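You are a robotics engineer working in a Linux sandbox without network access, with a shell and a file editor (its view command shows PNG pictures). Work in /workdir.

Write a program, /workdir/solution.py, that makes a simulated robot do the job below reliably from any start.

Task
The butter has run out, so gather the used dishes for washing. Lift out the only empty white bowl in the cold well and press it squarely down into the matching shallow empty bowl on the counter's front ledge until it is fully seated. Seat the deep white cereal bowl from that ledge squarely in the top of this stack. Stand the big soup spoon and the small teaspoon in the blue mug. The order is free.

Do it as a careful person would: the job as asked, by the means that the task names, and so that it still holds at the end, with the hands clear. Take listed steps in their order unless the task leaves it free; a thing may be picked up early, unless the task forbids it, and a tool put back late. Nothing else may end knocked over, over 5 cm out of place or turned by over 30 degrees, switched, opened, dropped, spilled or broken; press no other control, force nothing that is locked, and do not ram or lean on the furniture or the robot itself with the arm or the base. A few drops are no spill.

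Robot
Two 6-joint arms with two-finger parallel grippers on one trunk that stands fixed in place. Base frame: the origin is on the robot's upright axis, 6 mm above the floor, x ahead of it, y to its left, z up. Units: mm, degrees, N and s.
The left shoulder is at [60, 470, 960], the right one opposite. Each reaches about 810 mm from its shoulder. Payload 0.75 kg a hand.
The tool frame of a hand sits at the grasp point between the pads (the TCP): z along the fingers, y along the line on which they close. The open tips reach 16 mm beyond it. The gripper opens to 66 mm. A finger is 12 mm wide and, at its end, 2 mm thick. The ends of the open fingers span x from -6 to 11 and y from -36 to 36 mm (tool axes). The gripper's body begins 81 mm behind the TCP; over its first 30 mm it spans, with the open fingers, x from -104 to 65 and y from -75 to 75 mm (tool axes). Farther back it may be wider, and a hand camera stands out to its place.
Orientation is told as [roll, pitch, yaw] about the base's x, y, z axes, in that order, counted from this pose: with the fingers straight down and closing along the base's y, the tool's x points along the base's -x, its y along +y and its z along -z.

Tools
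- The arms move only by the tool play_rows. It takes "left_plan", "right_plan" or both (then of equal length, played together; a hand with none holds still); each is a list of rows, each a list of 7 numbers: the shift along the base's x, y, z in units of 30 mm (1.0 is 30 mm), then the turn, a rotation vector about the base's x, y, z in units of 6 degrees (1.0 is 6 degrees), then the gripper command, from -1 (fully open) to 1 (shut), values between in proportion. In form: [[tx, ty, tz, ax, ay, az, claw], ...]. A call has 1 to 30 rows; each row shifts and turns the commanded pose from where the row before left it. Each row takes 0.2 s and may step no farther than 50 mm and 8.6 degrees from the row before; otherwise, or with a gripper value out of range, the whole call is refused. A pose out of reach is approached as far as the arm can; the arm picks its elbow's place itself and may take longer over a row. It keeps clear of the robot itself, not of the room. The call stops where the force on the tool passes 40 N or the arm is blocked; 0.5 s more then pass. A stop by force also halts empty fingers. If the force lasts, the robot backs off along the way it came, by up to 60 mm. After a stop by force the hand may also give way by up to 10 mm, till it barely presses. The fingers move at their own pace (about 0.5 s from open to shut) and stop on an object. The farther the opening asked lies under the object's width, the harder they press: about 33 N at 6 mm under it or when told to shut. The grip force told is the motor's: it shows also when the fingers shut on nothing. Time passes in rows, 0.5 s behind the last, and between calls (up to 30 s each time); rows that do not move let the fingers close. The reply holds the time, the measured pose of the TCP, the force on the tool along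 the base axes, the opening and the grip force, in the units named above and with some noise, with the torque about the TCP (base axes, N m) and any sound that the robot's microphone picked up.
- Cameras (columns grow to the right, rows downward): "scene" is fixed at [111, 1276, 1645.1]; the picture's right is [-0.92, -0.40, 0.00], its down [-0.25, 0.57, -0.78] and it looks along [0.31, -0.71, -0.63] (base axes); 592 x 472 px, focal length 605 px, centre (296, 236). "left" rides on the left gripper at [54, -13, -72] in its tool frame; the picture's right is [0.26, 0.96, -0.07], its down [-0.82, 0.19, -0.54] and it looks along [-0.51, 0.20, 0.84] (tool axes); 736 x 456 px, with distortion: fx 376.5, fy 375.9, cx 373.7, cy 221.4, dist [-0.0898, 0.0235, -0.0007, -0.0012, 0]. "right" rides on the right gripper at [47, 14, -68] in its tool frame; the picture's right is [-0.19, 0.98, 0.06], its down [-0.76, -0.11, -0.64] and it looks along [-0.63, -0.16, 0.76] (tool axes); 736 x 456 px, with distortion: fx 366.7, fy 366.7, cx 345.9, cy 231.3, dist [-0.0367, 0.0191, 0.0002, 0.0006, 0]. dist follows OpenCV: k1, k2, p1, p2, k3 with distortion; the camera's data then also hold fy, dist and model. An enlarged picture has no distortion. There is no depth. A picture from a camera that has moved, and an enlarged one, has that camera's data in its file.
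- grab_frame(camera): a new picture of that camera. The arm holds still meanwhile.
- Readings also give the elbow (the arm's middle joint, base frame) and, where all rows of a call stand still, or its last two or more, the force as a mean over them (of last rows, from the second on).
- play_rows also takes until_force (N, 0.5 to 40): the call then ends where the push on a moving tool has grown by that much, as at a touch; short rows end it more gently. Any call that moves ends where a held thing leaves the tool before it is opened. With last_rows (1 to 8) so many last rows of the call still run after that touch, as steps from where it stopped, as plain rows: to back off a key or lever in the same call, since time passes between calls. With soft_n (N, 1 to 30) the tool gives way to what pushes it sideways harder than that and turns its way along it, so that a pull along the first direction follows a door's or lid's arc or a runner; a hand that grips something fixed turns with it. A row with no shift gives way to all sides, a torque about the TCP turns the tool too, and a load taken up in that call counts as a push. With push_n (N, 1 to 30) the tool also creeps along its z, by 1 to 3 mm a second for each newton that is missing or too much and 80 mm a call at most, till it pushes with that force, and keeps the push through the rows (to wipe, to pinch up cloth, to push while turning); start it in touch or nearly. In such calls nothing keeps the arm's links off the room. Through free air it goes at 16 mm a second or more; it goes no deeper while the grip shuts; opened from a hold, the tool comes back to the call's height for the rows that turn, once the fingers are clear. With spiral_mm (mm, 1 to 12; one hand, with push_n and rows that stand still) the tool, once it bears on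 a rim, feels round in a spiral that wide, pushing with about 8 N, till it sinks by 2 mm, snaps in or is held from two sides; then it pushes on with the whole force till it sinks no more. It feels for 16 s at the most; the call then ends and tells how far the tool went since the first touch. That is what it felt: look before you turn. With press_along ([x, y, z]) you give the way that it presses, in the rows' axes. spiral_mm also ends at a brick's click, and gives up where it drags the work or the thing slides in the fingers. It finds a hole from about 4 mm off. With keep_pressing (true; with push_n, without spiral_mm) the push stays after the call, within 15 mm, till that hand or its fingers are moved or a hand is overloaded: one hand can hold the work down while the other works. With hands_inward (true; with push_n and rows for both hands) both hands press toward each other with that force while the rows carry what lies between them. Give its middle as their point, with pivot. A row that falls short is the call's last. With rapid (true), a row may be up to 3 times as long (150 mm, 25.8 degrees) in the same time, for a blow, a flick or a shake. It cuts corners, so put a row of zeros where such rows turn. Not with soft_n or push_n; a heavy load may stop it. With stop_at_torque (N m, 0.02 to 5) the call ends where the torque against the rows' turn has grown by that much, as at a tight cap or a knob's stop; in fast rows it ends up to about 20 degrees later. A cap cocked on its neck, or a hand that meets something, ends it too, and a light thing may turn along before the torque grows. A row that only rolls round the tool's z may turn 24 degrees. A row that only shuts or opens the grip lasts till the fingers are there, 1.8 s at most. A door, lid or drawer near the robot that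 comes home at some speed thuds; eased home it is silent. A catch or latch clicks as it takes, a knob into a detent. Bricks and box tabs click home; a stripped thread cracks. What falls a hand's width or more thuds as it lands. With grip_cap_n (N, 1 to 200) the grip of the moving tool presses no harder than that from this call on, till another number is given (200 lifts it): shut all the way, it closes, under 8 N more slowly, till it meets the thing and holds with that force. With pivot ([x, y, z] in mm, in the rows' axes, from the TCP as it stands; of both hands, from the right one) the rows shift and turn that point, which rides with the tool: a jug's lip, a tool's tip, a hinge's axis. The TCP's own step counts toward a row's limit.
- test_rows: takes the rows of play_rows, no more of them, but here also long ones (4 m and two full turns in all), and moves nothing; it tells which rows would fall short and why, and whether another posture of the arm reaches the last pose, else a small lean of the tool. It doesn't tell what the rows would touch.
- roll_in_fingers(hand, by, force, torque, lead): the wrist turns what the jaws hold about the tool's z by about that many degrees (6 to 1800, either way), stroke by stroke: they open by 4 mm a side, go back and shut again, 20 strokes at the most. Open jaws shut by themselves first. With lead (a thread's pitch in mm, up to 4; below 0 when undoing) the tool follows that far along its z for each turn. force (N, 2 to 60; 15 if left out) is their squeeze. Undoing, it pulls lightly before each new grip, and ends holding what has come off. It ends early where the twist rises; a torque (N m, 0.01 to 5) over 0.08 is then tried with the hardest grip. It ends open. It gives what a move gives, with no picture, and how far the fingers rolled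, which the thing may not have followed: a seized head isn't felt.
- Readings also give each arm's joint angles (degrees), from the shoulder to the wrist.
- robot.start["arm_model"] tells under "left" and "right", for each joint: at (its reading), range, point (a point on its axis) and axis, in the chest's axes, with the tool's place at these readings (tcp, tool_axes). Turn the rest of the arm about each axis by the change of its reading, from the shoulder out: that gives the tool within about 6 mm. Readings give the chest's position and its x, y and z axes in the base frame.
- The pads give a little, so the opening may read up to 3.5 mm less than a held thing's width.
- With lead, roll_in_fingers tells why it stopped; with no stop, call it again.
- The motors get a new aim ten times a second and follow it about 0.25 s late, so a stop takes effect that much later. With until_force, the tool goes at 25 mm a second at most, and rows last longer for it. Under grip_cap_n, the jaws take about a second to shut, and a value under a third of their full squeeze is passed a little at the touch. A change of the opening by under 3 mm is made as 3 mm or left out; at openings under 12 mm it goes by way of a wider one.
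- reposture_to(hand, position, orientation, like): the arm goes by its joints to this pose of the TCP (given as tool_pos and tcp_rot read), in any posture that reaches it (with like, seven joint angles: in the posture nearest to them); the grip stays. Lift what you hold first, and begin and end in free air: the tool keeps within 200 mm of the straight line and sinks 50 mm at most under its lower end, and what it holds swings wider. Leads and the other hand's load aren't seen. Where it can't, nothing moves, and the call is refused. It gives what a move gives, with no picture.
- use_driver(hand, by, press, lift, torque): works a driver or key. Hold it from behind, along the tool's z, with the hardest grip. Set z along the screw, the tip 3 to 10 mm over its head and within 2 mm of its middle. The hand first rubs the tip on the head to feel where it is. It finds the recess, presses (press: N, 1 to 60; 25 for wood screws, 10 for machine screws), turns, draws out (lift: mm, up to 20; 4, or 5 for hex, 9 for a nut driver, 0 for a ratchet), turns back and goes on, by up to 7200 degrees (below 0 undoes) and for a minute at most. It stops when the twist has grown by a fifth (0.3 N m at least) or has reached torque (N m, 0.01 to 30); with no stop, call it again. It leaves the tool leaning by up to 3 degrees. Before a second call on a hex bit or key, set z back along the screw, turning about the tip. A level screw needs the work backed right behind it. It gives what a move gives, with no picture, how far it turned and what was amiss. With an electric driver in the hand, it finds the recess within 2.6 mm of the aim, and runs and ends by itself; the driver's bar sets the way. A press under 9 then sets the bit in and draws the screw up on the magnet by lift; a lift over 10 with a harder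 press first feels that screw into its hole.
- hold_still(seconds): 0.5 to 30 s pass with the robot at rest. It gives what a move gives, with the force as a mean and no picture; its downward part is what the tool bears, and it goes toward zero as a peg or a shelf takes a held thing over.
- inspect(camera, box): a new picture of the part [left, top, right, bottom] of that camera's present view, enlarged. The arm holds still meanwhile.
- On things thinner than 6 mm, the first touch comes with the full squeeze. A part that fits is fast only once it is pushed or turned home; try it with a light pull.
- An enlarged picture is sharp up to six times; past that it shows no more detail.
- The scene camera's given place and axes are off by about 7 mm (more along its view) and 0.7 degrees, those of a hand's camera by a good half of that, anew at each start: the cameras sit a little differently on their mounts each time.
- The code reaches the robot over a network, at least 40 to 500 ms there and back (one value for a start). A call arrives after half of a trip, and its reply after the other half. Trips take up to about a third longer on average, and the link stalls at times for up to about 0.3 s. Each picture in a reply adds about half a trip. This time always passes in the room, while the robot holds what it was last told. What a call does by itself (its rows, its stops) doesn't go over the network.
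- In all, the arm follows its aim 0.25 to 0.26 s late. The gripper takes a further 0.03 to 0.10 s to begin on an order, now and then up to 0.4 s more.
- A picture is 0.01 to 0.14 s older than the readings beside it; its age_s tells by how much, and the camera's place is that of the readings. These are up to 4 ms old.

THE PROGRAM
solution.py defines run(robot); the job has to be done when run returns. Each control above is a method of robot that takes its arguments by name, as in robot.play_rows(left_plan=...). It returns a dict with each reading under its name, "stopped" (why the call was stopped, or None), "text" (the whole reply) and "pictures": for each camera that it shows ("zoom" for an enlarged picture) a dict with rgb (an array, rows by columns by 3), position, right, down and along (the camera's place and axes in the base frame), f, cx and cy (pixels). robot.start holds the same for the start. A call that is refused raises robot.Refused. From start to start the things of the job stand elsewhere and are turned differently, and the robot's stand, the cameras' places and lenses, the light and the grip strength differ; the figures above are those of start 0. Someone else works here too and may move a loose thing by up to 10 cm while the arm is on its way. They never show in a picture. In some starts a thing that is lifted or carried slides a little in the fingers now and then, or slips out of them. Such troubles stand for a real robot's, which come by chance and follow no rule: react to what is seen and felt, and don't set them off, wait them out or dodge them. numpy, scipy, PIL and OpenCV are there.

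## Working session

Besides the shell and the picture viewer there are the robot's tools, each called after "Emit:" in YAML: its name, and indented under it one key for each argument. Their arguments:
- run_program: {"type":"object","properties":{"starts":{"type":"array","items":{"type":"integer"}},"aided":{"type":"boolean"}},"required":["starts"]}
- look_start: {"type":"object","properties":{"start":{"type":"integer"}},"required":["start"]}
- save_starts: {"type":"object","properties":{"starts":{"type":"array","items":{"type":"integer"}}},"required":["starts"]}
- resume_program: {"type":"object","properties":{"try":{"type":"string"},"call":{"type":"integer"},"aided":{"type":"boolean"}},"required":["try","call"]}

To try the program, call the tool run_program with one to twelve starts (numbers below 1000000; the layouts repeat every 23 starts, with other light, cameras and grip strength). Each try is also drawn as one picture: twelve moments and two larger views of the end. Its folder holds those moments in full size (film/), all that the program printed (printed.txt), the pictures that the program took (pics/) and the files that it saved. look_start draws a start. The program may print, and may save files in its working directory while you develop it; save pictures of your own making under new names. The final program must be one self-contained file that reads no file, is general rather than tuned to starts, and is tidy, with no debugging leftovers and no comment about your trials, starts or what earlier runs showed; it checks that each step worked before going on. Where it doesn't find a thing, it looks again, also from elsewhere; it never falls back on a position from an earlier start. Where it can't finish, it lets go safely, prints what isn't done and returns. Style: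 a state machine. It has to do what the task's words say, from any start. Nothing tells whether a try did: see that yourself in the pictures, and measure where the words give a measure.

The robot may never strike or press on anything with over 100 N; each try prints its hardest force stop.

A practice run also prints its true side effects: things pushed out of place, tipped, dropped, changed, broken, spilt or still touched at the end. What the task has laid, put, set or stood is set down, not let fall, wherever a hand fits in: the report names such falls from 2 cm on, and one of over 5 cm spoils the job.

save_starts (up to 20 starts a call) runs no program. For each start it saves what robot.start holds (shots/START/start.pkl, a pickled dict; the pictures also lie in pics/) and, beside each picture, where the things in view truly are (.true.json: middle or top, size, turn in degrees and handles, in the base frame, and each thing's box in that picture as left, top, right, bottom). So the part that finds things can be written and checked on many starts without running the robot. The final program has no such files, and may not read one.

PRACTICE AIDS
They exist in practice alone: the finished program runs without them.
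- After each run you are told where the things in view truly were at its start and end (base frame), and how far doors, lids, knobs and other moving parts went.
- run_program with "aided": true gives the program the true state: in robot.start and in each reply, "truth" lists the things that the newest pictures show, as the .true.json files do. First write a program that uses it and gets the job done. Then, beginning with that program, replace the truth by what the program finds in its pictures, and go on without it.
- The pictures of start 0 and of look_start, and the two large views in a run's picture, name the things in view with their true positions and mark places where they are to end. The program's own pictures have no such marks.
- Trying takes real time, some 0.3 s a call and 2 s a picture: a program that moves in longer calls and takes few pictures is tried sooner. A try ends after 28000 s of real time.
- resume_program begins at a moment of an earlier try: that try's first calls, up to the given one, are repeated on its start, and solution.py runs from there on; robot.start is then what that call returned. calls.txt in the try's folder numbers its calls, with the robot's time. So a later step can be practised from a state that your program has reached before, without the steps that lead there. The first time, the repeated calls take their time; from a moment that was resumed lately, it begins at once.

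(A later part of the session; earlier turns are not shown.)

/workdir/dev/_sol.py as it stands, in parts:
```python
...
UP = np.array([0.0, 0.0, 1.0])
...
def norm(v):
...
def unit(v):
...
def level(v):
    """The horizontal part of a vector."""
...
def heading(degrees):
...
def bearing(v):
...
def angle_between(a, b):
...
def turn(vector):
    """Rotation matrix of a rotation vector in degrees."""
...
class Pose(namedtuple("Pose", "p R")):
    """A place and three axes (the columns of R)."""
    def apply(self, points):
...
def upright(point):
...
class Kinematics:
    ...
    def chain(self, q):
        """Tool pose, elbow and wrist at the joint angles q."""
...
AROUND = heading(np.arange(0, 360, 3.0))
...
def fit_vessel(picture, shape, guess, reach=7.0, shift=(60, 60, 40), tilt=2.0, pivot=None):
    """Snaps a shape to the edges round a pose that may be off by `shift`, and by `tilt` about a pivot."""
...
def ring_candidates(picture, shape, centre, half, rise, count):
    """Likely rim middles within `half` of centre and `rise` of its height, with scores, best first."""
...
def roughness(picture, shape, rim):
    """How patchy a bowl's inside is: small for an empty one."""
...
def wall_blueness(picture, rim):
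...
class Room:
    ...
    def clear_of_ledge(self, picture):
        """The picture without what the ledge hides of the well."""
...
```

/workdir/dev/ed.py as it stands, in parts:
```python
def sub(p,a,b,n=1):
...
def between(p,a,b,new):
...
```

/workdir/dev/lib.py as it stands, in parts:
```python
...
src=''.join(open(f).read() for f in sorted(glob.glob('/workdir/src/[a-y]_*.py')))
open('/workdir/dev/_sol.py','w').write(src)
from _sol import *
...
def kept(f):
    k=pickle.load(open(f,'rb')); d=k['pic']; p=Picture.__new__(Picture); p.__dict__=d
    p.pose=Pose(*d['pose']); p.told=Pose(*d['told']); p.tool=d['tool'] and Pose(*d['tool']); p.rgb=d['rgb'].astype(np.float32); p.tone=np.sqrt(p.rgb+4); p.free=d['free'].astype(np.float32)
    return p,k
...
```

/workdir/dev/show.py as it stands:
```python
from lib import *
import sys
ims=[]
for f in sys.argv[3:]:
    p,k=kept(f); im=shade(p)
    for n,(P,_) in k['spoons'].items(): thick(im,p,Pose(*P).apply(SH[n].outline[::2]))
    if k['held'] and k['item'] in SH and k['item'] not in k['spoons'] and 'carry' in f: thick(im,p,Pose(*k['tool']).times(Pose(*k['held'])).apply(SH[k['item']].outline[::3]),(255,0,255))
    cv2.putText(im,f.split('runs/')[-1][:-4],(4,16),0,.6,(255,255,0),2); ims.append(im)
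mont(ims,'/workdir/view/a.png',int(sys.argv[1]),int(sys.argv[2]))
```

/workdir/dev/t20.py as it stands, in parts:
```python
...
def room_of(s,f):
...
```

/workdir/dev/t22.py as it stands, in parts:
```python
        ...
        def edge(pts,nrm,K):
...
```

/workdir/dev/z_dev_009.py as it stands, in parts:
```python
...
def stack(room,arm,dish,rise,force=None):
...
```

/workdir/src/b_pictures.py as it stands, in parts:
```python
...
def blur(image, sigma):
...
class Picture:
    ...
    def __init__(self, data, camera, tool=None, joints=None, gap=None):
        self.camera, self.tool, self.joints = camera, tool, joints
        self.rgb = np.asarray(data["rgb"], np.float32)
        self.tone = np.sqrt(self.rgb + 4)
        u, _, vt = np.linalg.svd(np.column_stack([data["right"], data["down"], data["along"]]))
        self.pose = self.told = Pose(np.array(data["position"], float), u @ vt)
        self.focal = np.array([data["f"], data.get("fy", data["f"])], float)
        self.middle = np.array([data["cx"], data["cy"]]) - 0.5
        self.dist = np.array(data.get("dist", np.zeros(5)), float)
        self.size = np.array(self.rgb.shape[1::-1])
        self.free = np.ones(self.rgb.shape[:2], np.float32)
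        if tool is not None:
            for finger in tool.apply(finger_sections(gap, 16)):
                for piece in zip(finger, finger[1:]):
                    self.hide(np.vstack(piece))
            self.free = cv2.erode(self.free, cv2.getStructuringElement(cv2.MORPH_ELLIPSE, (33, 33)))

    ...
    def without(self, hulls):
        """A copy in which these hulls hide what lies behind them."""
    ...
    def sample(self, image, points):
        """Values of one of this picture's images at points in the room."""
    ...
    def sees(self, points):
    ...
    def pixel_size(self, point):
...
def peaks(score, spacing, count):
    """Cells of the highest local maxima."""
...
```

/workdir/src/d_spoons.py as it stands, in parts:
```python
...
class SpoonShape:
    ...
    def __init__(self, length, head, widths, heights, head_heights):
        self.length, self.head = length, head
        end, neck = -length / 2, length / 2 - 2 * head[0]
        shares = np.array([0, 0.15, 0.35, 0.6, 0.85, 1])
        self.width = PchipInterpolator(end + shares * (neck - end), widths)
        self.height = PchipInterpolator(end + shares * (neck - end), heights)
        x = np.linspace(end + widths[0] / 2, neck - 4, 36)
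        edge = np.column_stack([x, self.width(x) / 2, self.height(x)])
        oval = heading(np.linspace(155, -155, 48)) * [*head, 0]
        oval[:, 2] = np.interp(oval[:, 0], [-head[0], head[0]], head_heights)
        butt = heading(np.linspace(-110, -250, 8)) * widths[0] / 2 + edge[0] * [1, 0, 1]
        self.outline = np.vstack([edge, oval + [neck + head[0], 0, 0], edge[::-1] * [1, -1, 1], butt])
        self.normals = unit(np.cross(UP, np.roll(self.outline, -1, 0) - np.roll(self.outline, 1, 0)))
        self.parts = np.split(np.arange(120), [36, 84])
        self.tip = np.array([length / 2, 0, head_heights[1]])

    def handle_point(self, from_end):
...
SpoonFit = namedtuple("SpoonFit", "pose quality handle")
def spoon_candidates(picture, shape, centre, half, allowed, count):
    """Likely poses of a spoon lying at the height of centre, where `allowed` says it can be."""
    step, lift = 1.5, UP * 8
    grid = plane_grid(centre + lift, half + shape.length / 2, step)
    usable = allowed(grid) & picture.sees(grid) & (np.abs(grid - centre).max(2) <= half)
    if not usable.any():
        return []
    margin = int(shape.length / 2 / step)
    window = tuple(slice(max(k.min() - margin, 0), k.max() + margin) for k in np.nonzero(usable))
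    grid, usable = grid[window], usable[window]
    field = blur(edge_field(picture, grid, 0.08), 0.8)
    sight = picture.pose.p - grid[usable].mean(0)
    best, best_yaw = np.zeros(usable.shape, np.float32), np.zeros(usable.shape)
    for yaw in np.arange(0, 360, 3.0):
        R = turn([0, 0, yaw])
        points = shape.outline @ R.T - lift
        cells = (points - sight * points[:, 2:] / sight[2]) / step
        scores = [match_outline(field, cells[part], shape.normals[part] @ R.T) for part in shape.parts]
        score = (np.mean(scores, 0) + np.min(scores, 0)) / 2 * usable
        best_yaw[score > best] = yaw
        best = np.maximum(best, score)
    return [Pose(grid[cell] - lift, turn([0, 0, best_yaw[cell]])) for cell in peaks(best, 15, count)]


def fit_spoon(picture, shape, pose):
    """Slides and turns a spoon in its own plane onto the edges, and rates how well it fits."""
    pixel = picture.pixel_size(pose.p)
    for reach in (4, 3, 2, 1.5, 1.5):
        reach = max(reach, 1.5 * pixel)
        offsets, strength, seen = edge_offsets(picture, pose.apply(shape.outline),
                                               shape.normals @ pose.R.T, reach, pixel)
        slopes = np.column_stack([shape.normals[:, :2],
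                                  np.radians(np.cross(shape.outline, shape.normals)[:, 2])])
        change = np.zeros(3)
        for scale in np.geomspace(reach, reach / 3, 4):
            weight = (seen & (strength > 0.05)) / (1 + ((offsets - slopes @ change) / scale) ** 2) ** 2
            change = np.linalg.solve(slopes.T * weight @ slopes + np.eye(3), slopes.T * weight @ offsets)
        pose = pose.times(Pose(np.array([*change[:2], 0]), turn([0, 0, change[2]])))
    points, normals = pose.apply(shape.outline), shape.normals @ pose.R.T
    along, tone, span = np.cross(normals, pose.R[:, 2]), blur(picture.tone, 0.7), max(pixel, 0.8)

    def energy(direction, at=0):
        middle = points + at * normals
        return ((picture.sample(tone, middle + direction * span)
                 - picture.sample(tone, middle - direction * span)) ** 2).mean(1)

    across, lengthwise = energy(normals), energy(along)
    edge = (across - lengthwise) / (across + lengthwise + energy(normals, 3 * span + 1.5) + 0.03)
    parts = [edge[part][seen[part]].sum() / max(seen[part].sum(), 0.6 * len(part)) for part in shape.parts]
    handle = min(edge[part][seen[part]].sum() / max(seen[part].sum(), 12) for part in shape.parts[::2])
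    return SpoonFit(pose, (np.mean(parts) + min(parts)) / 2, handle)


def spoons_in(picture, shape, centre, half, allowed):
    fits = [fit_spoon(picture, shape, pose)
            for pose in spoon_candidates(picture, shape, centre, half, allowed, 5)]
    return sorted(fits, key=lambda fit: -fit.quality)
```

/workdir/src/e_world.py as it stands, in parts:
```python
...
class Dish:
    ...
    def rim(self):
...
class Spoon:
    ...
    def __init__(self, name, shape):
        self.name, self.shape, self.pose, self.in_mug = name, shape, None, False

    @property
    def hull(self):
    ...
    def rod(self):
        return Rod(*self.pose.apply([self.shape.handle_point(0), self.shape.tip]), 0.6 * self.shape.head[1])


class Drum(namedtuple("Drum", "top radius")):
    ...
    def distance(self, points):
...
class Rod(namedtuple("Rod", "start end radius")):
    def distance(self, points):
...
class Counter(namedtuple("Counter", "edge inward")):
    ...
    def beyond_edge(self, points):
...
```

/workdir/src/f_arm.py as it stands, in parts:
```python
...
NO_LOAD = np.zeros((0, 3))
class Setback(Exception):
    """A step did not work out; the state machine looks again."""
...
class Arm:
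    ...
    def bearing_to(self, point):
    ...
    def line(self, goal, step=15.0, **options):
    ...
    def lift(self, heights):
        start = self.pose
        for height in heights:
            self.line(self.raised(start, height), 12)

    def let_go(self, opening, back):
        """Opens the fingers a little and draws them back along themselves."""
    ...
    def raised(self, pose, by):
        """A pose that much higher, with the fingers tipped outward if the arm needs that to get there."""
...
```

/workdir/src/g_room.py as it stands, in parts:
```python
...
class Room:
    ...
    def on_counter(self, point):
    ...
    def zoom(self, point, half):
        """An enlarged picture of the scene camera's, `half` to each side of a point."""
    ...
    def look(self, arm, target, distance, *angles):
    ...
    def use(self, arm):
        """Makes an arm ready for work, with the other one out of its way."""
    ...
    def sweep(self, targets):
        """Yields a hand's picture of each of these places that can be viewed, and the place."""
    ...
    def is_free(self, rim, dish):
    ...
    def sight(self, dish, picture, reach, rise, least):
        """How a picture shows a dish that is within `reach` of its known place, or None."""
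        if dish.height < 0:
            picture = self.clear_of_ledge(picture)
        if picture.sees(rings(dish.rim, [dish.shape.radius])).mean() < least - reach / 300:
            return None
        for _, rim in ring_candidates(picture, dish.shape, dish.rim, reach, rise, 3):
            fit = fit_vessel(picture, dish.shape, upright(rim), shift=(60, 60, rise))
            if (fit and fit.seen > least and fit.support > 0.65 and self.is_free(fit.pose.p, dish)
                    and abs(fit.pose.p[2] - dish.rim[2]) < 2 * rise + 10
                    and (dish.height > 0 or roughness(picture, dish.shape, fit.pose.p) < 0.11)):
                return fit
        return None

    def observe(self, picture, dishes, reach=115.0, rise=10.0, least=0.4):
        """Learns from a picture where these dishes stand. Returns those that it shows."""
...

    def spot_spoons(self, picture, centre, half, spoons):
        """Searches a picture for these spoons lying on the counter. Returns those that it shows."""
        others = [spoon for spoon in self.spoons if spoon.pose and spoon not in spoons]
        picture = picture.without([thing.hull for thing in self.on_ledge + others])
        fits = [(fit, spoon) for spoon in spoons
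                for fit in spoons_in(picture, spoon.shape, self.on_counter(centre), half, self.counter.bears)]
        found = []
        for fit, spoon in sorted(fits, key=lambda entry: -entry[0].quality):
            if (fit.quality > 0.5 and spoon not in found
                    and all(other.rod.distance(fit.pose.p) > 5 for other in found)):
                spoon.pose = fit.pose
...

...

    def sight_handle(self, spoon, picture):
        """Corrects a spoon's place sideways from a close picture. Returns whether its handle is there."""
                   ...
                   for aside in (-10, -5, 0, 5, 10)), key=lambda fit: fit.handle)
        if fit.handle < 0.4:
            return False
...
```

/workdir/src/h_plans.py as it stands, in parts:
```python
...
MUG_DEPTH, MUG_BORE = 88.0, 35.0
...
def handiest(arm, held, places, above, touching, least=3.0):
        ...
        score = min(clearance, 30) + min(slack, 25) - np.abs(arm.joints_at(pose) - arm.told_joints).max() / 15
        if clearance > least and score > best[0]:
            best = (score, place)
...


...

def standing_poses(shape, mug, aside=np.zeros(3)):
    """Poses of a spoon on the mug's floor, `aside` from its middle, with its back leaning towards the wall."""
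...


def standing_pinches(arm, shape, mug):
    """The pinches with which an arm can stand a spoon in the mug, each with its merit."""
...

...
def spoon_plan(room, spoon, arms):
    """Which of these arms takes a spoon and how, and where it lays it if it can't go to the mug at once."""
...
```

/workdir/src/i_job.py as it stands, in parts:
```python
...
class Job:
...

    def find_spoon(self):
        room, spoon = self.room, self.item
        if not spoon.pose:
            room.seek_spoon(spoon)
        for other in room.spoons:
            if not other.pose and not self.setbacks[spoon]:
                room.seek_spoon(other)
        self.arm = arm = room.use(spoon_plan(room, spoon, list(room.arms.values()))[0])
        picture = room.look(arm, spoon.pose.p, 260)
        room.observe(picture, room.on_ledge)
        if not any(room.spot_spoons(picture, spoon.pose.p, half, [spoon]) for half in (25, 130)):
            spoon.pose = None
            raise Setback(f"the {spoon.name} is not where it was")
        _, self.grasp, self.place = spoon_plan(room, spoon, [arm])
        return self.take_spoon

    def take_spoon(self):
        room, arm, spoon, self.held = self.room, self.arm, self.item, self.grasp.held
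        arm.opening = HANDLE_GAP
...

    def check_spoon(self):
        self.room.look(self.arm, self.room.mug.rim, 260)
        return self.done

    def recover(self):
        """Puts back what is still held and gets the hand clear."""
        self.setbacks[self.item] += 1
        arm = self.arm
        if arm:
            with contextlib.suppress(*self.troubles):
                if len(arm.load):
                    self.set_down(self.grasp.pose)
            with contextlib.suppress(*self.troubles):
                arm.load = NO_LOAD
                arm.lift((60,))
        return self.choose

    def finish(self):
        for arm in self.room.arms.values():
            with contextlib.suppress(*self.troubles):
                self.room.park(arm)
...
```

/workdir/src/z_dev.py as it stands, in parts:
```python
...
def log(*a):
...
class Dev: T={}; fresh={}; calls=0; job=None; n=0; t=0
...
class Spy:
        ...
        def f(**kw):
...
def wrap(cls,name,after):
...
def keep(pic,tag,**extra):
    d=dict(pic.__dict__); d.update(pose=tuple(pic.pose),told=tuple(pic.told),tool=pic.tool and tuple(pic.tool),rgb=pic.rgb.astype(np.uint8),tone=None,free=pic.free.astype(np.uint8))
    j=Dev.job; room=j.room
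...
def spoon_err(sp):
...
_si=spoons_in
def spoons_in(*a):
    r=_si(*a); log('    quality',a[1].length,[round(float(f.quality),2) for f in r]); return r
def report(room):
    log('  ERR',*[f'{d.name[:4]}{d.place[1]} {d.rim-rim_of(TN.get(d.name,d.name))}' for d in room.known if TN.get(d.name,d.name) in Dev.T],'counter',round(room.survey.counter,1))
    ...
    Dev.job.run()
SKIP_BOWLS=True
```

```bash
cd /workdir && python - <<'EOF'
import sys; sys.path.insert(0,'/workdir/dev')
from ed import *
sub('b_pictures.py',"        self.tone = np.sqrt(self.rgb + 4)\n","        self.tone = np.sqrt(self.rgb + 4)\n        self.soft = blur(self.tone, 0.7)\n")
between('d_spoons.py',"    points, normals = pose.apply(shape.outline), shape.normals @ pose.R.T\n    along","def spoons_in",'''    edge, seen = edge_ratings(picture, pose, shape.outline, shape.normals)
    parts = [edge[part].sum() / max(seen[part].sum(), 0.8 * len(part)) for part in shape.parts]
    handle = min(edge[part].sum() / max(seen[part].sum(), 14) for part in shape.parts[::2])
    runs_on = edge_ratings(picture, pose, shape.beyond, np.array([0, 1, 0]))[0].mean(1).max()
    return SpoonFit(pose, (np.mean(parts) + min(parts)) / 2 - 0.4 * max(runs_on, 0), handle)


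''')
sub('d_spoons.py','def fit_spoon(','''def edge_ratings(picture, pose, points, normals):
    """How clean an edge there is across each normal, from -1 to 1, and which of the points are seen."""
    points, normals = pose.apply(points), normals @ pose.R.T
    span, seen = max(picture.pixel_size(pose.p), 0.8), picture.sees(points)

    def energy(direction, out=0):
        before, after = (picture.sample(picture.soft, points + out * normals + direction * s) for s in (-span, span))
        return ((after - before) ** 2).mean(-1)

    across, lengthwise = energy(normals), 3 * energy(np.cross(normals, pose.R[:, 2]))
    return seen * (across - lengthwise) / (across + lengthwise + energy(normals, 3 * span + 1.5) + 0.03), seen


def fit_spoon(''')
sub('d_spoons.py',"        self.tip = ","""        self.beyond = np.array([np.linspace([end - 8, y, 1], [end - 45, y, 1], 12)
                                for y in np.array([-0.6, -0.5, 0, 0.5, 0.6]) * widths[0]])
        self.tip = """)
sub('d_spoons.py',"peaks(best, 15, count)","peaks(best, 21, count)")
sub('d_spoons.py',"allowed, 5)]","allowed, 10)]")
sub('e_world.py',"        self.name, self.shape, self.pose, self.in_mug = name, shape, None, False\n","        self.name, self.shape, self.pose, self.in_mug = name, shape, None, False\n        self.missed_at = []\n")
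sub('e_world.py',"        return Rod(*self.pose.apply([self.shape.handle_point(0), self.shape.tip]), 0.6 * self.shape.head[1])","        return Rod(*self.pose.apply([self.shape.handle_point(0), self.shape.tip]), 2 if self.in_mug else 12)")
sub('g_room.py','''            if (fit and fit.seen > least and fit.support > 0.65 and self.is_free(fit.pose.p, dish)
''','''            if dish is self.mug and norm(rim - dish.rim) > 45 and wall_blueness(picture, rim) < 0.03:
                continue
            if (fit and fit.seen > least and fit.support > 0.65 and self.is_free(fit.pose.p, dish)
''')
between('g_room.py','    def spot_spoons(self','    def sight_handle','''    def spot_spoons(self, picture, centre, half, spoons, least=0.38):
        """Searches a picture for these spoons lying on the counter. Returns those that it shows."""
        others = [spoon for spoon in self.spoons if spoon.pose and spoon not in spoons]
        picture = picture.without([thing.hull for thing in self.on_ledge + others])
        rated = [(fit.quality - 0.05 * sum(norm(fit.pose.p - place) < 15 for place in spoon.missed_at), fit.pose, spoon)
                 for spoon in spoons
                 for fit in spoons_in(picture, spoon.shape, self.on_counter(centre), half, self.counter.bears)]
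        found = []
        for quality, pose, spoon in sorted(rated, key=lambda entry: -entry[0]):
            if quality > least and spoon not in found and all(other.rod.distance(pose.p) > 5 for other in found):
                spoon.pose, spoon.in_mug = pose, False
                found.append(spoon)
        return found

    def seek_spoons(self, spoons):
        """Searches along the ledge, from the mug outward, with the scene camera and then with the hands'."""
        counter = self.counter
        middle = self.on_counter(self.mug.rim - counter.inward * counter.beyond_edge(self.mug.rim))
        away = counter.along * np.sign((self.mug.rim - self.stack.rim) @ counter.along)
        axes = np.array([away, -counter.inward * counter.LEDGE_DEPTH])
        zooms = ((self.zoom(place, 190), place) for place in middle + [(-20, 0.6), (220, 0.5)] @ axes)
        places = middle + [(280, 0.7), (60, 0.75), (190, 0.3), (-100, 0.75), (0, 0.2), (420, 0.4), (200, -0.2),
                           (-300, 0.7), (-250, 0.2), (-520, 0.5)] @ axes
        for picture, place in itertools.chain(zooms, self.sweep(places)):
            self.observe(picture, self.on_ledge)
            self.spot_spoons(picture, place, 180, [spoon for spoon in spoons if not spoon.pose])
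            if all(spoon.pose for spoon in spoons):
                return

    def sight_in_mug(self, spoon, picture):
        """Whether a picture shows a spoon's handle sticking out of the mug; notes which way it leans."""
        others = [other.hull for other in self.spoons if other.pose and other is not spoon]
        picture = picture.without([self.mug.hull, *others])
        aside, way = level(spoon.pose.apply(spoon.shape.tip) - self.mug.rim), level(spoon.pose.R[:, 0])
        fits = [fit_spoon(picture, spoon.shape, pose) for slid in (0, 10)
                for pose in standing_poses(spoon.shape, self.mug, aside + unit(way) * slid, -8, AROUND[::2])]
        fit = max(fits, key=lambda fit: fit.handle - angle_between(level(fit.pose.R[:, 0]), way) / 900)
        if fit.handle > 0.45:
            spoon.pose = fit.pose
        return fit.handle > 0.45

''')
sub('g_room.py',"if fit.handle < 0.4:","if fit.handle < 0.3:")
between('h_plans.py','def standing_poses','def standing_pinches','''def standing_poses(shape, mug, aside=np.zeros(3), gap=6.0, ways=AROUND[::4]):
    """Poses of a spoon on the mug's floor, `aside` from its middle, with its back `gap` from the rim."""
    poses = []
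    for way in ways:
        lean = np.degrees(np.arctan2(MUG_BORE - gap - aside @ way - shape.tip[2], MUG_DEPTH))
        R = turn([0, 0, bearing(-way)]) @ turn([0, 90 - lean, 0])
        poses.append(Pose(mug.rim - UP * MUG_DEPTH + aside - R @ shape.tip, R))
    return poses


''')
sub('h_plans.py',"if clearance > least and score > best[0]:","if clearance > 4 and score > best[0]:")
between('i_job.py','    def find_spoon','    def take_spoon','''    def find_spoon(self):
        room, spoon = self.room, self.item
        if not spoon.pose:
            room.seek_spoons(room.spoons)
        if not spoon.pose:
            raise Setback(f"the {spoon.name} is not found")
        self.arm = arm = room.use(spoon_plan(room, spoon, list(room.arms.values()))[0])
        picture = room.look(arm, spoon.pose.p, 290)
        room.observe(picture, room.on_ledge)
        if not (room.spot_spoons(picture, spoon.pose.p, 25, [spoon], 0.3)
                or room.spot_spoons(picture, spoon.pose.p, 130, [spoon])):
            spoon.missed_at.append(spoon.pose.p)
            spoon.pose = None
            raise Setback(f"the {spoon.name} is not where it was")
        _, self.grasp, self.place = spoon_plan(room, spoon, [arm])
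        return self.take_spoon

''')
between('i_job.py','    def check_spoon','    def recover','''    def check_spoon(self):
        """Makes sure that a spoon stands in the mug, and looks for it on the ledge if that isn't seen."""
        room, arm, spoon = self.room, self.arm, self.item
        for spin in (0, 60, -60):
            side = bearing(-spoon.pose.R[:, 0]) - arm.bearing_to(room.mug.rim)
            view = (spoon.pose.apply(spoon.shape.handle_point(45)), 270, spin, *(30 * heading(side + spin)[:2]))
            for picture in (room.look(arm, *view), room.zoom(room.mug.rim, 120)):
                room.observe(picture, [room.mug])
                if room.sight_in_mug(spoon, picture):
                    return self.done
        pose, spoon.pose = spoon.pose, None
        room.seek_spoons([spoon])
        if spoon.pose:
            self.todo[spoon] = self.find_spoon
        else:
            spoon.pose = pose
            self.setbacks[spoon] += 2
        raise Setback(f"the {spoon.name} is not seen in the mug")

''')
sub('z_dev.py','SKIP_BOWLS=True','SKIP_BOWLS=False')
sub('z_dev.py','tone=None','tone=None,soft=None')
sub('z_dev.py','def report(room):','''wrap(Room,'sight_in_mug',lambda s,r,sp,pic: log('  in mug',pic.camera,r,spoon_err(sp)))
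wrap(Room,'held_bowl',lambda s,r,arm,sh,held: log('  held_bowl',r[0] and (r[0].p-held.p,round(angle_between(r[0].R[:,2],held.R[:,2]),1)),'stack seen',r[1]))
wrap(Room,'top_of_stack',lambda s,r,arm: log('  top tilt',np.degrees(r.R[:2,2]),'true',Dev.T.get(s.stack.name,{}).get('tilt')))
wrap(Job,'press_on',lambda s,r,p,f: log('  pressed',f,'at',round(r-p[2],1)))
def report(room):''')
sub('z_dev.py',"[round(float(f.quality),2) for f in r]","[round(float(f.quality),2) for f in r[:3]]")
sub('i_job.py','''                arm.load = NO_LOAD
                arm.lift((60,))''','''                arm.load = NO_LOAD
                while arm.pose.p[2] < self.room.survey.counter + 120 and arm.lift((50,)) > 10:
                    pass''')
sub('f_arm.py','''            self.line(self.raised(start, height), 12)
''','''            self.line(self.raised(start, height), 12)
        return self.pose.p[2] - start.p[2]
''')
EOF
sed -i 's/p.tone=np.sqrt(p.rgb+4);/p.tone=np.sqrt(p.rgb+4); p.soft=blur(p.tone,.7);/' dev/lib.py; ./build.sh
```

```text
1808 solution.py
```

Emit:
run_program:
  starts: [19,6,20,5]
  aided: true

```text
start 19: the program ran to its end; ended at 240 s after 143 calls; force stops 0; side effects: none; picture: runs/011_start19/film.png
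truly, at the start (base frame, mm): butter bowl middle [690.0, 643.0, 797.0], turned -87.0 degrees; spare bowl top [518.0, 607.0, 912.0], turned -78.0 degrees; cereal bowl middle [508.0, 803.0, 940.0], turned -88.0 degrees; butter bowl top [690.0, 643.0, 778.0], turned -87.0 degrees; soup spoon middle [341.0, 442.0, 916.0], turned -92.0 degrees; teaspoon middle [452.0, 169.0, 913.0], turned -78.0 degrees; mug middle [503.0, 425.0, 954.0], turned 172.0 degrees; tumbler middle [506.0, -586.0, 949.0], turned -93.0 degrees; fridge switch middle [311.0, 415.0, 799.0], turned to 10.0 degrees (shut -10.0, open 10.0); fridge thermostat middle [299.0, 330.0, 796.0], turned to -25.0 degrees (shut -75.0, open 75.0); spare bowl middle [518.0, 607.0, 931.0], turned -78.0 degrees; tumbler middle [501.0, -696.0, 949.0], turned -93.0 degrees; mug middle [604.0, -431.0, 954.0], turned -113.0 degrees; lid middle [459.0, -876.0, 1111.0], turned to -0.0 degrees (shut 0.0, open 82.0); foil lid middle [642.0, 458.0, 834.0], its own corners [[613.0, 455.0, 836.0], [650.0, 429.0, 843.0], [671.0, 460.0, 832.0], [635.0, 484.0, 826.0]], 100% lying open; orange juice paddle middle [693.0, -666.0, 1081.0], turned to -0.0 degrees (shut 0.0, open 22.0)
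truly, at the end (base frame, mm): butter bowl middle [690.0, 643.0, 797.0], turned -87.0 degrees; spare bowl top [518.0, 607.0, 912.0], turned -78.0 degrees; cereal bowl middle [508.0, 803.0, 940.0], turned -88.0 degrees; butter bowl top [690.0, 643.0, 778.0], turned -87.0 degrees; soup spoon middle [547.0, 426.0, 988.0], turned -167.0 degrees; mug top [521.0, 422.0, 913.0], turned 172.0 degrees; teaspoon middle [544.0, 432.0, 979.0], turned -159.0 degrees; mug middle [503.0, 425.0, 954.0], turned 172.0 degrees; tumbler middle [506.0, -586.0, 949.0], turned -93.0 degrees; spare bowl middle [518.0, 607.0, 931.0], turned -78.0 degrees; tumbler middle [501.0, -696.0, 949.0], turned -93.0 degrees; mug middle [604.0, -431.0, 954.0], turned -113.0 degrees; lid middle [459.0, -876.0, 1111.0], turned to -0.0 degrees (shut 0.0, open 82.0); orange juice paddle middle [693.0, -666.0, 1081.0], turned to -0.0 degrees (shut 0.0, open 22.0)
truly, parts that move: fridge switch turns from -10 (shut) to 10 (open) degrees: 10 at the start, 10 to 10 on the way, 10 at the end; fridge thermostat turns from -75 (shut) to 75 (open) degrees: -25 at the start, -25 to -25 on the way, -25 at the end; lid turns from 0 (shut) to 82 (open) degrees: -0 at the start, -0 to -0 on the way, -0 at the end; orange juice paddle turns from 0 (shut) to 22 (open) degrees: -0 at the start, -0 to -0 on the way, -0 at the end; kitchen scale tare button slides from 0 (shut) to 2 (open) mm: -0 at the start, -0 to -0 on the way, -0 at the end
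Setback: the butter bowl is not seen clearly
Setback: the butter bowl is not seen clearly
Setback: the butter bowl is not seen clearly
Setback: the butter bowl is not seen clearly
Setback: the butter bowl is not seen clearly
Setback: the butter bowl is not seen clearly
Not done: butter bowl, cereal bowl

start 6: the program ran to its end; ended at 269 s after 156 calls; force stops 0; side effects: none; picture: runs/011_start6/film.png
truly, at the start (base frame, mm): butter bowl middle [630.0, -377.0, 781.0], turned -93.0 degrees; spare bowl top [450.0, -391.0, 896.0], turned 177.0 degrees; cereal bowl middle [454.0, -211.0, 924.0], turned 170.0 degrees; butter bowl top [630.0, -377.0, 762.0], turned -93.0 degrees; soup spoon middle [299.0, -456.0, 899.0], turned 79.0 degrees; mug top [412.0, -619.0, 897.0], turned -40.0 degrees; teaspoon middle [378.0, -808.0, 897.0], turned 0.0 degrees; side plate middle [396.0, 255.0, 931.0], turned -127.0 degrees; spare bowl middle [450.0, -391.0, 915.0], turned 177.0 degrees; side plate middle [397.0, 255.0, 925.0], turned -132.0 degrees; side plate middle [396.0, 255.0, 919.0], turned -120.0 degrees; side plate middle [397.0, 255.0, 912.0], turned -120.0 degrees; side plate middle [397.0, 255.0, 906.0], turned -126.0 degrees; side plate middle [396.0, 255.0, 900.0], turned -140.0 degrees; mug middle [426.0, -630.0, 938.0], turned -40.0 degrees
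truly, at the end (base frame, mm): butter bowl middle [451.0, -385.0, 923.0], turned -22.0 degrees; spare bowl top [451.0, -385.0, 896.0], turned 178.0 degrees; cereal bowl middle [451.0, -385.0, 939.0], turned 164.0 degrees; butter bowl top [451.0, -385.0, 905.0], turned -22.0 degrees; soup spoon middle [425.0, -644.0, 972.0], turned 135.0 degrees; mug top [412.0, -619.0, 897.0], turned -40.0 degrees; teaspoon middle [426.0, -594.0, 965.0], turned -123.0 degrees; mug middle [426.0, -630.0, 938.0], turned -40.0 degrees; spare bowl middle [451.0, -385.0, 915.0], turned 178.0 degrees; side plate middle [396.0, 255.0, 931.0], turned -127.0 degrees; side plate middle [397.0, 255.0, 925.0], turned -132.0 degrees; side plate middle [396.0, 255.0, 919.0], turned -120.0 degrees; side plate middle [397.0, 255.0, 912.0], turned -120.0 degrees; side plate middle [397.0, 255.0, 906.0], turned -126.0 degrees; side plate middle [396.0, 255.0, 900.0], turned -140.0 degrees; fridge thermostat middle [222.0, -683.0, 780.0], turned to -25.0 degrees (shut -75.0, open 75.0)
truly, parts that move: cold well thermostat turns from -75 (shut) to 75 (open) degrees: -25 at the start, -25 to -25 on the way, -25 at the end; kitchen scale tare button slides from 0 (shut) to 2 (open) mm: -0 at the start, -0 to -0 on the way, -0 at the end; fridge thermostat turns from -75 (shut) to 75 (open) degrees: -25 at the start, -25 to -25 on the way, -25 at the end
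All done.

start 20: the program ran to its end; ended at 197 s after 139 calls; force stops 0; side effects: none; picture: runs/011_start20/film.png
truly, at the start (base frame, mm): butter bowl middle [608.0, 589.0, 799.0], turned -89.0 degrees; spare bowl top [404.0, 543.0, 914.0], turned -87.0 degrees; cereal bowl middle [410.0, 727.0, 942.0], turned 173.0 degrees; butter bowl top [608.0, 589.0, 780.0], turned -89.0 degrees; soup spoon middle [319.0, 357.0, 917.0], turned 73.0 degrees; teaspoon middle [339.0, 189.0, 915.0], turned -95.0 degrees; spare bowl middle [404.0, 543.0, 933.0], turned -87.0 degrees; mug middle [436.0, 314.0, 955.0], turned -108.0 degrees; foil lid middle [572.0, 394.0, 835.0], its own corners [[544.0, 387.0, 837.0], [584.0, 366.0, 844.0], [600.0, 400.0, 834.0], [561.0, 419.0, 827.0]], 100% lying open; foil lid middle [588.0, 437.0, 839.0], its own corners [[564.0, 434.0, 824.0], [581.0, 419.0, 864.0], [613.0, 441.0, 855.0], [595.0, 454.0, 817.0]], 64% lying open; foil lid middle [585.0, 467.0, 833.0], its own corners [[563.0, 485.0, 827.0], [572.0, 440.0, 824.0], [607.0, 450.0, 840.0], [596.0, 492.0, 842.0]], 100% lying open; cream cheese portion middle [592.0, 431.0, 835.0], turned -38.0 degrees; cream cheese portion middle [588.0, 468.0, 826.0], turned -76.0 degrees; tumbler middle [574.0, -659.0, 957.0], turned -85.0 degrees; foil lid middle [601.0, 399.0, 836.0], its own corners [[592.0, 383.0, 858.0], [612.0, 423.0, 852.0], [611.0, 415.0, 814.0], [591.0, 377.0, 821.0]], 21% lying open; foil lid middle [592.0, 429.0, 819.0], its own corners [[564.0, 421.0, 819.0], [603.0, 405.0, 836.0], [620.0, 437.0, 820.0], [582.0, 451.0, 804.0]], 100% lying open
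truly, at the end (base frame, mm): butter bowl middle [608.0, 589.0, 799.0], turned -89.0 degrees; spare bowl top [404.0, 543.0, 914.0], turned -87.0 degrees; cereal bowl middle [410.0, 727.0, 942.0], turned 173.0 degrees; butter bowl top [608.0, 589.0, 780.0], turned -89.0 degrees; soup spoon middle [446.0, 307.0, 987.0], turned 97.0 degrees; mug top [442.0, 331.0, 915.0], turned -108.0 degrees; teaspoon middle [434.0, 305.0, 981.0], turned 76.0 degrees; spare bowl middle [404.0, 543.0, 933.0], turned -87.0 degrees; mug middle [436.0, 314.0, 955.0], turned -108.0 degrees; tumbler middle [574.0, -659.0, 957.0], turned -85.0 degrees; mug middle [651.0, -492.0, 955.0], turned -105.0 degrees; foil lid middle [572.0, 394.0, 835.0], its own corners [[544.0, 387.0, 837.0], [584.0, 366.0, 844.0], [600.0, 400.0, 834.0], [561.0, 419.0, 827.0]], 100% lying open; foil lid middle [588.0, 437.0, 839.0], its own corners [[564.0, 434.0, 824.0], [581.0, 419.0, 864.0], [613.0, 441.0, 855.0], [595.0, 454.0, 817.0]], 64% lying open; foil lid middle [585.0, 467.0, 833.0], its own corners [[563.0, 485.0, 827.0], [572.0, 440.0, 824.0], [607.0, 450.0, 840.0], [596.0, 492.0, 842.0]], 100% lying open; cream cheese portion middle [592.0, 431.0, 835.0], turned -38.0 degrees; cream cheese portion middle [588.0, 468.0, 826.0], turned -76.0 degrees
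truly, parts that move: kitchen scale tare button slides from 0 (shut) to 2 (open) mm: -0 at the start, -0 to -0 on the way, -0 at the end
Setback: the butter bowl is not seen clearly
Setback: the butter bowl is not seen clearly
Setback: the butter bowl is not seen clearly
Setback: the butter bowl is not seen clearly
Setback: the butter bowl is not seen clearly
Setback: the butter bowl is not seen clearly
Not done: butter bowl, cereal bowl

start 5: the program ran to its end; ended at 420 s after 216 calls; force stops 7, the hardest at 40 N; side effects: none; picture: runs/011_start5/film.png
truly, at the start (base frame, mm): butter bowl middle [709.0, 299.0, 784.0], turned -91.0 degrees; spare bowl top [496.0, 231.0, 899.0], turned -85.0 degrees; cereal bowl middle [478.0, 411.0, 927.0], turned 97.0 degrees; butter bowl top [709.0, 299.0, 765.0], turned -91.0 degrees; soup spoon middle [447.0, -198.0, 902.0], turned -95.0 degrees; mug top [567.0, 3.0, 900.0], turned 57.0 degrees; teaspoon middle [409.0, -19.0, 900.0], turned 128.0 degrees; fridge thermostat middle [344.0, -68.0, 783.0], turned to -25.0 degrees (shut -75.0, open 75.0); fridge switch middle [344.0, 18.0, 785.0], turned to 10.0 degrees (shut -10.0, open 10.0); mug middle [577.0, 18.0, 940.0], turned 57.0 degrees; spare bowl middle [496.0, 231.0, 918.0], turned -85.0 degrees; cold well thermostat middle [300.0, 450.0, 783.0], turned to -25.0 degrees (shut -75.0, open 75.0)
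truly, at the end (base frame, mm): butter bowl middle [495.0, 230.0, 928.0], turned -80.0 degrees; spare bowl top [495.0, 230.0, 899.0], turned -89.0 degrees; cereal bowl middle [495.0, 230.0, 944.0], turned 113.0 degrees; butter bowl top [495.0, 230.0, 909.0], turned -80.0 degrees; soup spoon middle [571.0, 28.0, 973.0], turned -113.0 degrees; teaspoon middle [583.0, 12.0, 961.0], turned 158.0 degrees; spare bowl middle [495.0, 230.0, 918.0], turned -89.0 degrees; kitchen scale tare button middle [659.0, -438.0, 912.0], slid to -0.0 (shut 0.0, open 2.0)
truly, parts that move: fridge thermostat turns from -75 (shut) to 75 (open) degrees: -25 at the start, -25 to -25 on the way, -25 at the end; fridge switch turns from -10 (shut) to 10 (open) degrees: 10 at the start, 10 to 10 on the way, 10 at the end; cold well thermostat turns from -75 (shut) to 75 (open) degrees: -25 at the start, -25 to -25 on the way, -25 at the end; kitchen scale tare button slides from 0 (shut) to 2 (open) mm: -0 at the start, -0 to -0 on the way, -0 at the end; cooling switch turns from -10 (shut) to 10 (open) degrees: 10 at the start, 10 to 10 on the way, 10 at the end
Setback: the cereal bowl is not where it was
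Setback: the right arm is stopped on its way
All done.
```

```bash
cd /workdir; grep -v -e sight -e play -e quality -e "STATE" runs/011_start5/log.txt | cut -c1-170; grep -e stopped runs/011_start5/log.txt | cut -c1-130
```

```text
  ERR shal1 [5.6 4.7 3.4] cere1 [1.9 5.8 3.9] butt1 [5.3 9.6 3.2] blue1 [8.2 4.5 3.7] counter 896.3
  food [array([0., 0.]), array([157.6,  20.4]), array([ 24. , 161.8]), array([148.1, 149.9])] wall 103
  ERR shal1 [5.4 4.9 4.1] cere1 [1.9 5.9 4.6] butt1 [4.1 8.  1.1] blue1 [8.  4.9 4.4] counter 897.0
  GRASP left 9 clear 6 [662.  358.6 806.1] fingers [ 0.1 -0.5 -0.9] q [ -2.3  64.3  35.9 -28.5  77.7 -30.2] turns [3.7 0.1] relay None
  still left False
  still scene True
  TRUE butter bowl [489.0, 230.0, 983.0] moved [-220.  -69.  199.] yaw -76.0 tilt 2 z [955.0, 1011.0]
  HELD pic butter bowl err [11.6  6.3  5.6] in tool [-9.9 -9.2 -4.7] tilt 0.3 2
  held_bowl (array([-1.7,  2.9,  5.7]), np.float64(8.2)) stack seen True
  ERR shal1 [5.4 4.7 4. ] cere1 [1.9 5.7 4.5] blue1 [7.9 4.8 4.3] counter 896.9
  HELD end butter bowl err [ 8.2  4.8 -0.9] in tool [-8.5 -4.3  0.7] tilt 8.2 2
  TRUE butter bowl [494.0, 232.0, 929.0] moved [  5.   2. -54.] yaw -79.0 tilt 2 z [901.0, 956.0]
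  TRUE spare bowl [494.0, 230.0, 918.0] moved [-2. -1.  0.] yaw -88.0 tilt 0 z [893.0, 942.0]
  top tilt [ 0.7 -2.6] true 2
  pressed 18 at 0.8
  top tilt [-0.1  0.9] true 1
  ERR cere1 [1.9 5.7 3.9] butt2 [ 4.3  4.7 -0. ] blue1 [7.5 4.7 3.7] counter 896.3
  GRASP left 33 clear 43 [552.  416.7 962. ] fingers [-0.3  0.  -1. ] q [ -5.5  45.9  39.3  -3.4 113.4  86.1] turns [0. 0.] relay None
  TRUE cereal bowl [521.0, 455.0, 927.0] moved [43. 44.  0.] yaw 97.0 tilt 0 z [893.0, 961.0]
  still left False
  still scene False
SETBACK Setback('the cereal bowl is not where it was')
  ERR cere2 [2.2 6.3 3.4] butt2 [ 4.3  4.6 -0. ] blue1 [7.5 4.7 3.7] counter 896.3
  GRASP left 33 clear 43 [559.2 523.7 961.5] fingers [-0.2 -0.3 -1. ] q [ 11.4  40.5  49.4 -15.2 102.7  41.9] turns [0. 0.] relay None
  still left True
  TRUE cereal bowl [489.0, 231.0, 1001.0] moved [ -32. -224.   74.] yaw 111.0 tilt 2 z [964.0, 1038.0]
  HELD pic cereal bowl err [9.6 3.9 3.3] in tool [-8.8  4.2 -4.8] tilt 0.2 2
  held_bowl None stack seen True
  ERR butt2 [ 4.4  4.7 -0.1] blue1 [7.6 4.8 3.7] counter 896.3
  HELD end cereal bowl err [9.6 4.  3.2] in tool [-8.8  4.3 -4.8] tilt 0.2 2
  TRUE cereal bowl [495.0, 230.0, 944.0] moved [  6.  -1. -57.] yaw 113.0 tilt 1 z [909.0, 979.0]
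  top tilt [0.5 0.4] true 1
  pressed 18 at 0.6
  top tilt [0.2 0.9] true 1
  spoons
  spoons soup spoon err [-8.2  9.5  1.6] yaw 0.5
  spoons
  spoons teaspoon err [ 0.2 -1.   5.1] yaw 0.1
  spoons teaspoon err [ 0.8 -0.3  4.1] yaw 0.1
  ERR cere3 [0.  2.6 2.4] blue1 [0.8 1.  4.6] counter 897.1
  GRASP right 50 clear 36 [424.6 -38.4 913.2] fingers [ 0.  0. -1.] q [ 49.6  47.9  43.1   1.3  88.2 104.1] turns [-0.  0.] relay None
  handle True teaspoon err [ 0.8 -0.7  4.1] yaw 0.1
SETBACK Setback('the right arm is stopped on its way')
  TRUE teaspoon [410.0, -18.0, 900.0] moved [1. 1. 0.] yaw 129.0 tilt 5 z [891.0, 908.0]
  spoons
  spoons
  spoons
  spoons teaspoon err [-0.1 -0.   4.5] yaw -0.7
  spoons teaspoon err [ 0.7 -0.3  4.2] yaw -0.7
  ERR cere3 [-0.1  2.1  2.3] blue1 [0.6 0.7 4.7] counter 897.2
  GRASP right 50 clear 35 [425.7 -37.4 913.3] fingers [ 0.  0. -1.] q [ 49.6  48.3  42.3   1.3  88.5 103.9] turns [-0. -0.] relay None
  handle True teaspoon err [ 0.7 -0.9  4.2] yaw -0.7
  TRUE teaspoon [585.0, 7.0, 1080.0] moved [175.  25. 180.] yaw -165.0 tilt 79 z [1010.0, 1150.0]
  HELD pic teaspoon err [ 0.3 -0.5  2.3] in tool [-2.3 -0.5 -0.3] tilt 78.4 79
  ERR cere3 [-0.1  2.1  2.3] blue1 [0.6 0.6 4.7] counter 897.2
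  HELD end teaspoon err [ 0.3 -0.5  2.4] in tool [-2.3 -0.6 -0.3] tilt 78.4 79
  TRUE teaspoon [577.0, 1.0, 957.0] moved [  -8.   -6. -123.] yaw -178.0 tilt 58 z [894.0, 1021.0]
  in mug right True teaspoon err [-12.8  -0.9  -8.8] yaw -0.1
  spoons soup spoon err [-0.8 -0.9  4.3] yaw 0.0
  ERR cere3 [-0.1  2.   2.4] blue1 [0.4 1.7 4.8] counter 897.3
  GRASP right 52 clear 79 [ 448.7 -168.8  913.5] fingers [ 0.  0. -1.] q [ 38.2  30.1  74.9  -0.4  75.  136. ] turns [ 0. -0.] relay None
  handle True soup spoon err [-0.8 -0.4  4.3] yaw 0.0
  TRUE soup spoon [569.0, 27.0, 1092.0] moved [122. 225. 190.] yaw -113.0 tilt 78 z [1003.0, 1181.0]
  HELD pic soup spoon err [-0.   0.2  2.2] in tool [ 2.2 -0.1 -0.3] tilt 78.1 78
  ERR cere3 [-0.   2.   2.4] blue1 [0.4 1.7 4.8] counter 897.3
  HELD end soup spoon err [0.  0.1 2.2] in tool [ 2.2 -0.1 -0.4] tilt 78.1 78
  TRUE soup spoon [571.0, 28.0, 973.0] moved [   2.    1. -119.] yaw -113.0 tilt 58 z [893.0, 1054.0]
  TRUE teaspoon [583.0, 12.0, 961.0] moved [ 6. 11.  4.] yaw 158.0 tilt 78 z [892.0, 1029.0]
  in mug right True soup spoon err [-11.1  -0.2  -0.3] yaw 1.1
     play 35 l 7  at [662.7 358.4 945.8] err [  0.9   0.5 -49.5] [0.8 4.3 0.2] F [8.6 0.3 3.6] gap 3.5 stopped in row 4 (left hand
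     play 36 l 13  at [653.7 347.5 936.1] err [217.7  82.1 -94. ] [  3.1  -1.8 -22.1] F [-29.8   2.1  -5.7] gap 3.5 stopped in row
     play 37 l 12  at [644.8 341.5 926.3] err [ 208.8   76.  -103.8] [  3.2   0.3 -20.3] F [-27.7   2.5  -5.7] gap 3.5 stopped in 
     play 129 r 1  at [424.9 -38.4 938.2] err [-0.1 -0.3  0. ] [-0.5  0.2 -0.1] F [-11.2 -14.   -4.4] gap 33.9 stopped in row 1 (r
     play 137 r 11  at [ 527.5   -7.  1064.5] err [-54.2 -13.6 -64.8] [ 17.8  28.1 -19.2] F [ -9.2 -13.8  -6.3] gap 6.3 stopped in
     play 138 r 5  at [ 530.1   -6.8 1060.3] err [-51.6 -13.3 -69. ] [ 16.5  26.9 -18.2] F [-18.7 -28.8 -10.6] gap 6.3 stopped in 
     play 139 r 6  at [ 548.    -0.9 1097.3] err [-33.7  -7.4 -32. ] [ 12.6  18.  -12.6] F [ 7.6 10.2  4.6] gap 6.3 stopped in row
SETBACK Setback('the right arm is stopped on its way')
```

```bash
cd /workdir/dev && python show.py 3 500 $(ls ../runs/011_start19/k*find_bowl_l* | head -2) $(ls ../runs/011_start20/k*find_bowl_l* | head -1) $(ls ../runs/011_start5/k*check* | tail -3); cat > t23.py <<'EOF'
from t20 import *
import glob
for s in (19,20):
  for f in sorted(glob.glob(f'../runs/011_start{s}/k*find_bowl_l*'))[:3]:
    room=room_of(s,f); p,k=kept(f); p=room.clear_of_ledge(p); d=room.butter
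    for sc,rim in ring_candidates(p,d.shape,d.rim,115,10,2):
        fit=fit_vessel(p,d.shape,upright(rim),shift=(60,60,10)); print(s,round(sc,2),fit and (fit.pose.p-d.rim,round(fit.support,2),round(fit.seen,2),round(roughness(p,d.shape,fit.pose.p),2)))
EOF
python t23.py
```

```text
19 0.37 (array([-0.75,  0.9 , -7.96]), np.float64(0.56), np.float64(0.68), np.float32(0.02))
19 0.1 (array([-28.44, -41.73,   7.03]), np.float64(0.39), np.float64(0.52), np.float32(0.1))
19 0.38 (array([-0.13,  1.83, -7.49]), np.float64(0.56), np.float64(0.7), np.float32(0.02))
19 0.1 (array([-26.1 , -41.63,   3.85]), np.float64(0.41), np.float64(0.51), np.float32(0.1))
19 0.38 (array([-0.48,  1.87, -7.54]), np.float64(0.57), np.float64(0.7), np.float32(0.02))
19 0.08 (array([82.4 , -2.05,  7.06]), np.float64(0.4), np.float64(0.8), np.float32(0.19))
20 0.48 (array([ 1.37, -2.67, -6.29]), np.float64(0.53), np.float64(0.84), np.float32(0.01))
20 0.14 (array([-18.26, 105.13,  12.61]), np.float64(0.34), np.float64(0.81), np.float32(0.14))
20 0.46 (array([-0.2 ,  0.26, -5.91]), np.float64(0.55), np.float64(0.84), np.float32(0.01))
20 0.13 (array([-15.97,  98.7 ,  13.22]), np.float64(0.34), np.float64(1.0), np.float32(0.12))
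20 0.5 (array([ 3.61, -3.67, -9.89]), np.float64(0.55), np.float64(0.86), np.float32(0.01))
20 0.09 (array([106.75,  20.57,   9.16]), np.float64(0.38), np.float64(0.78), np.float32(0.2))
```

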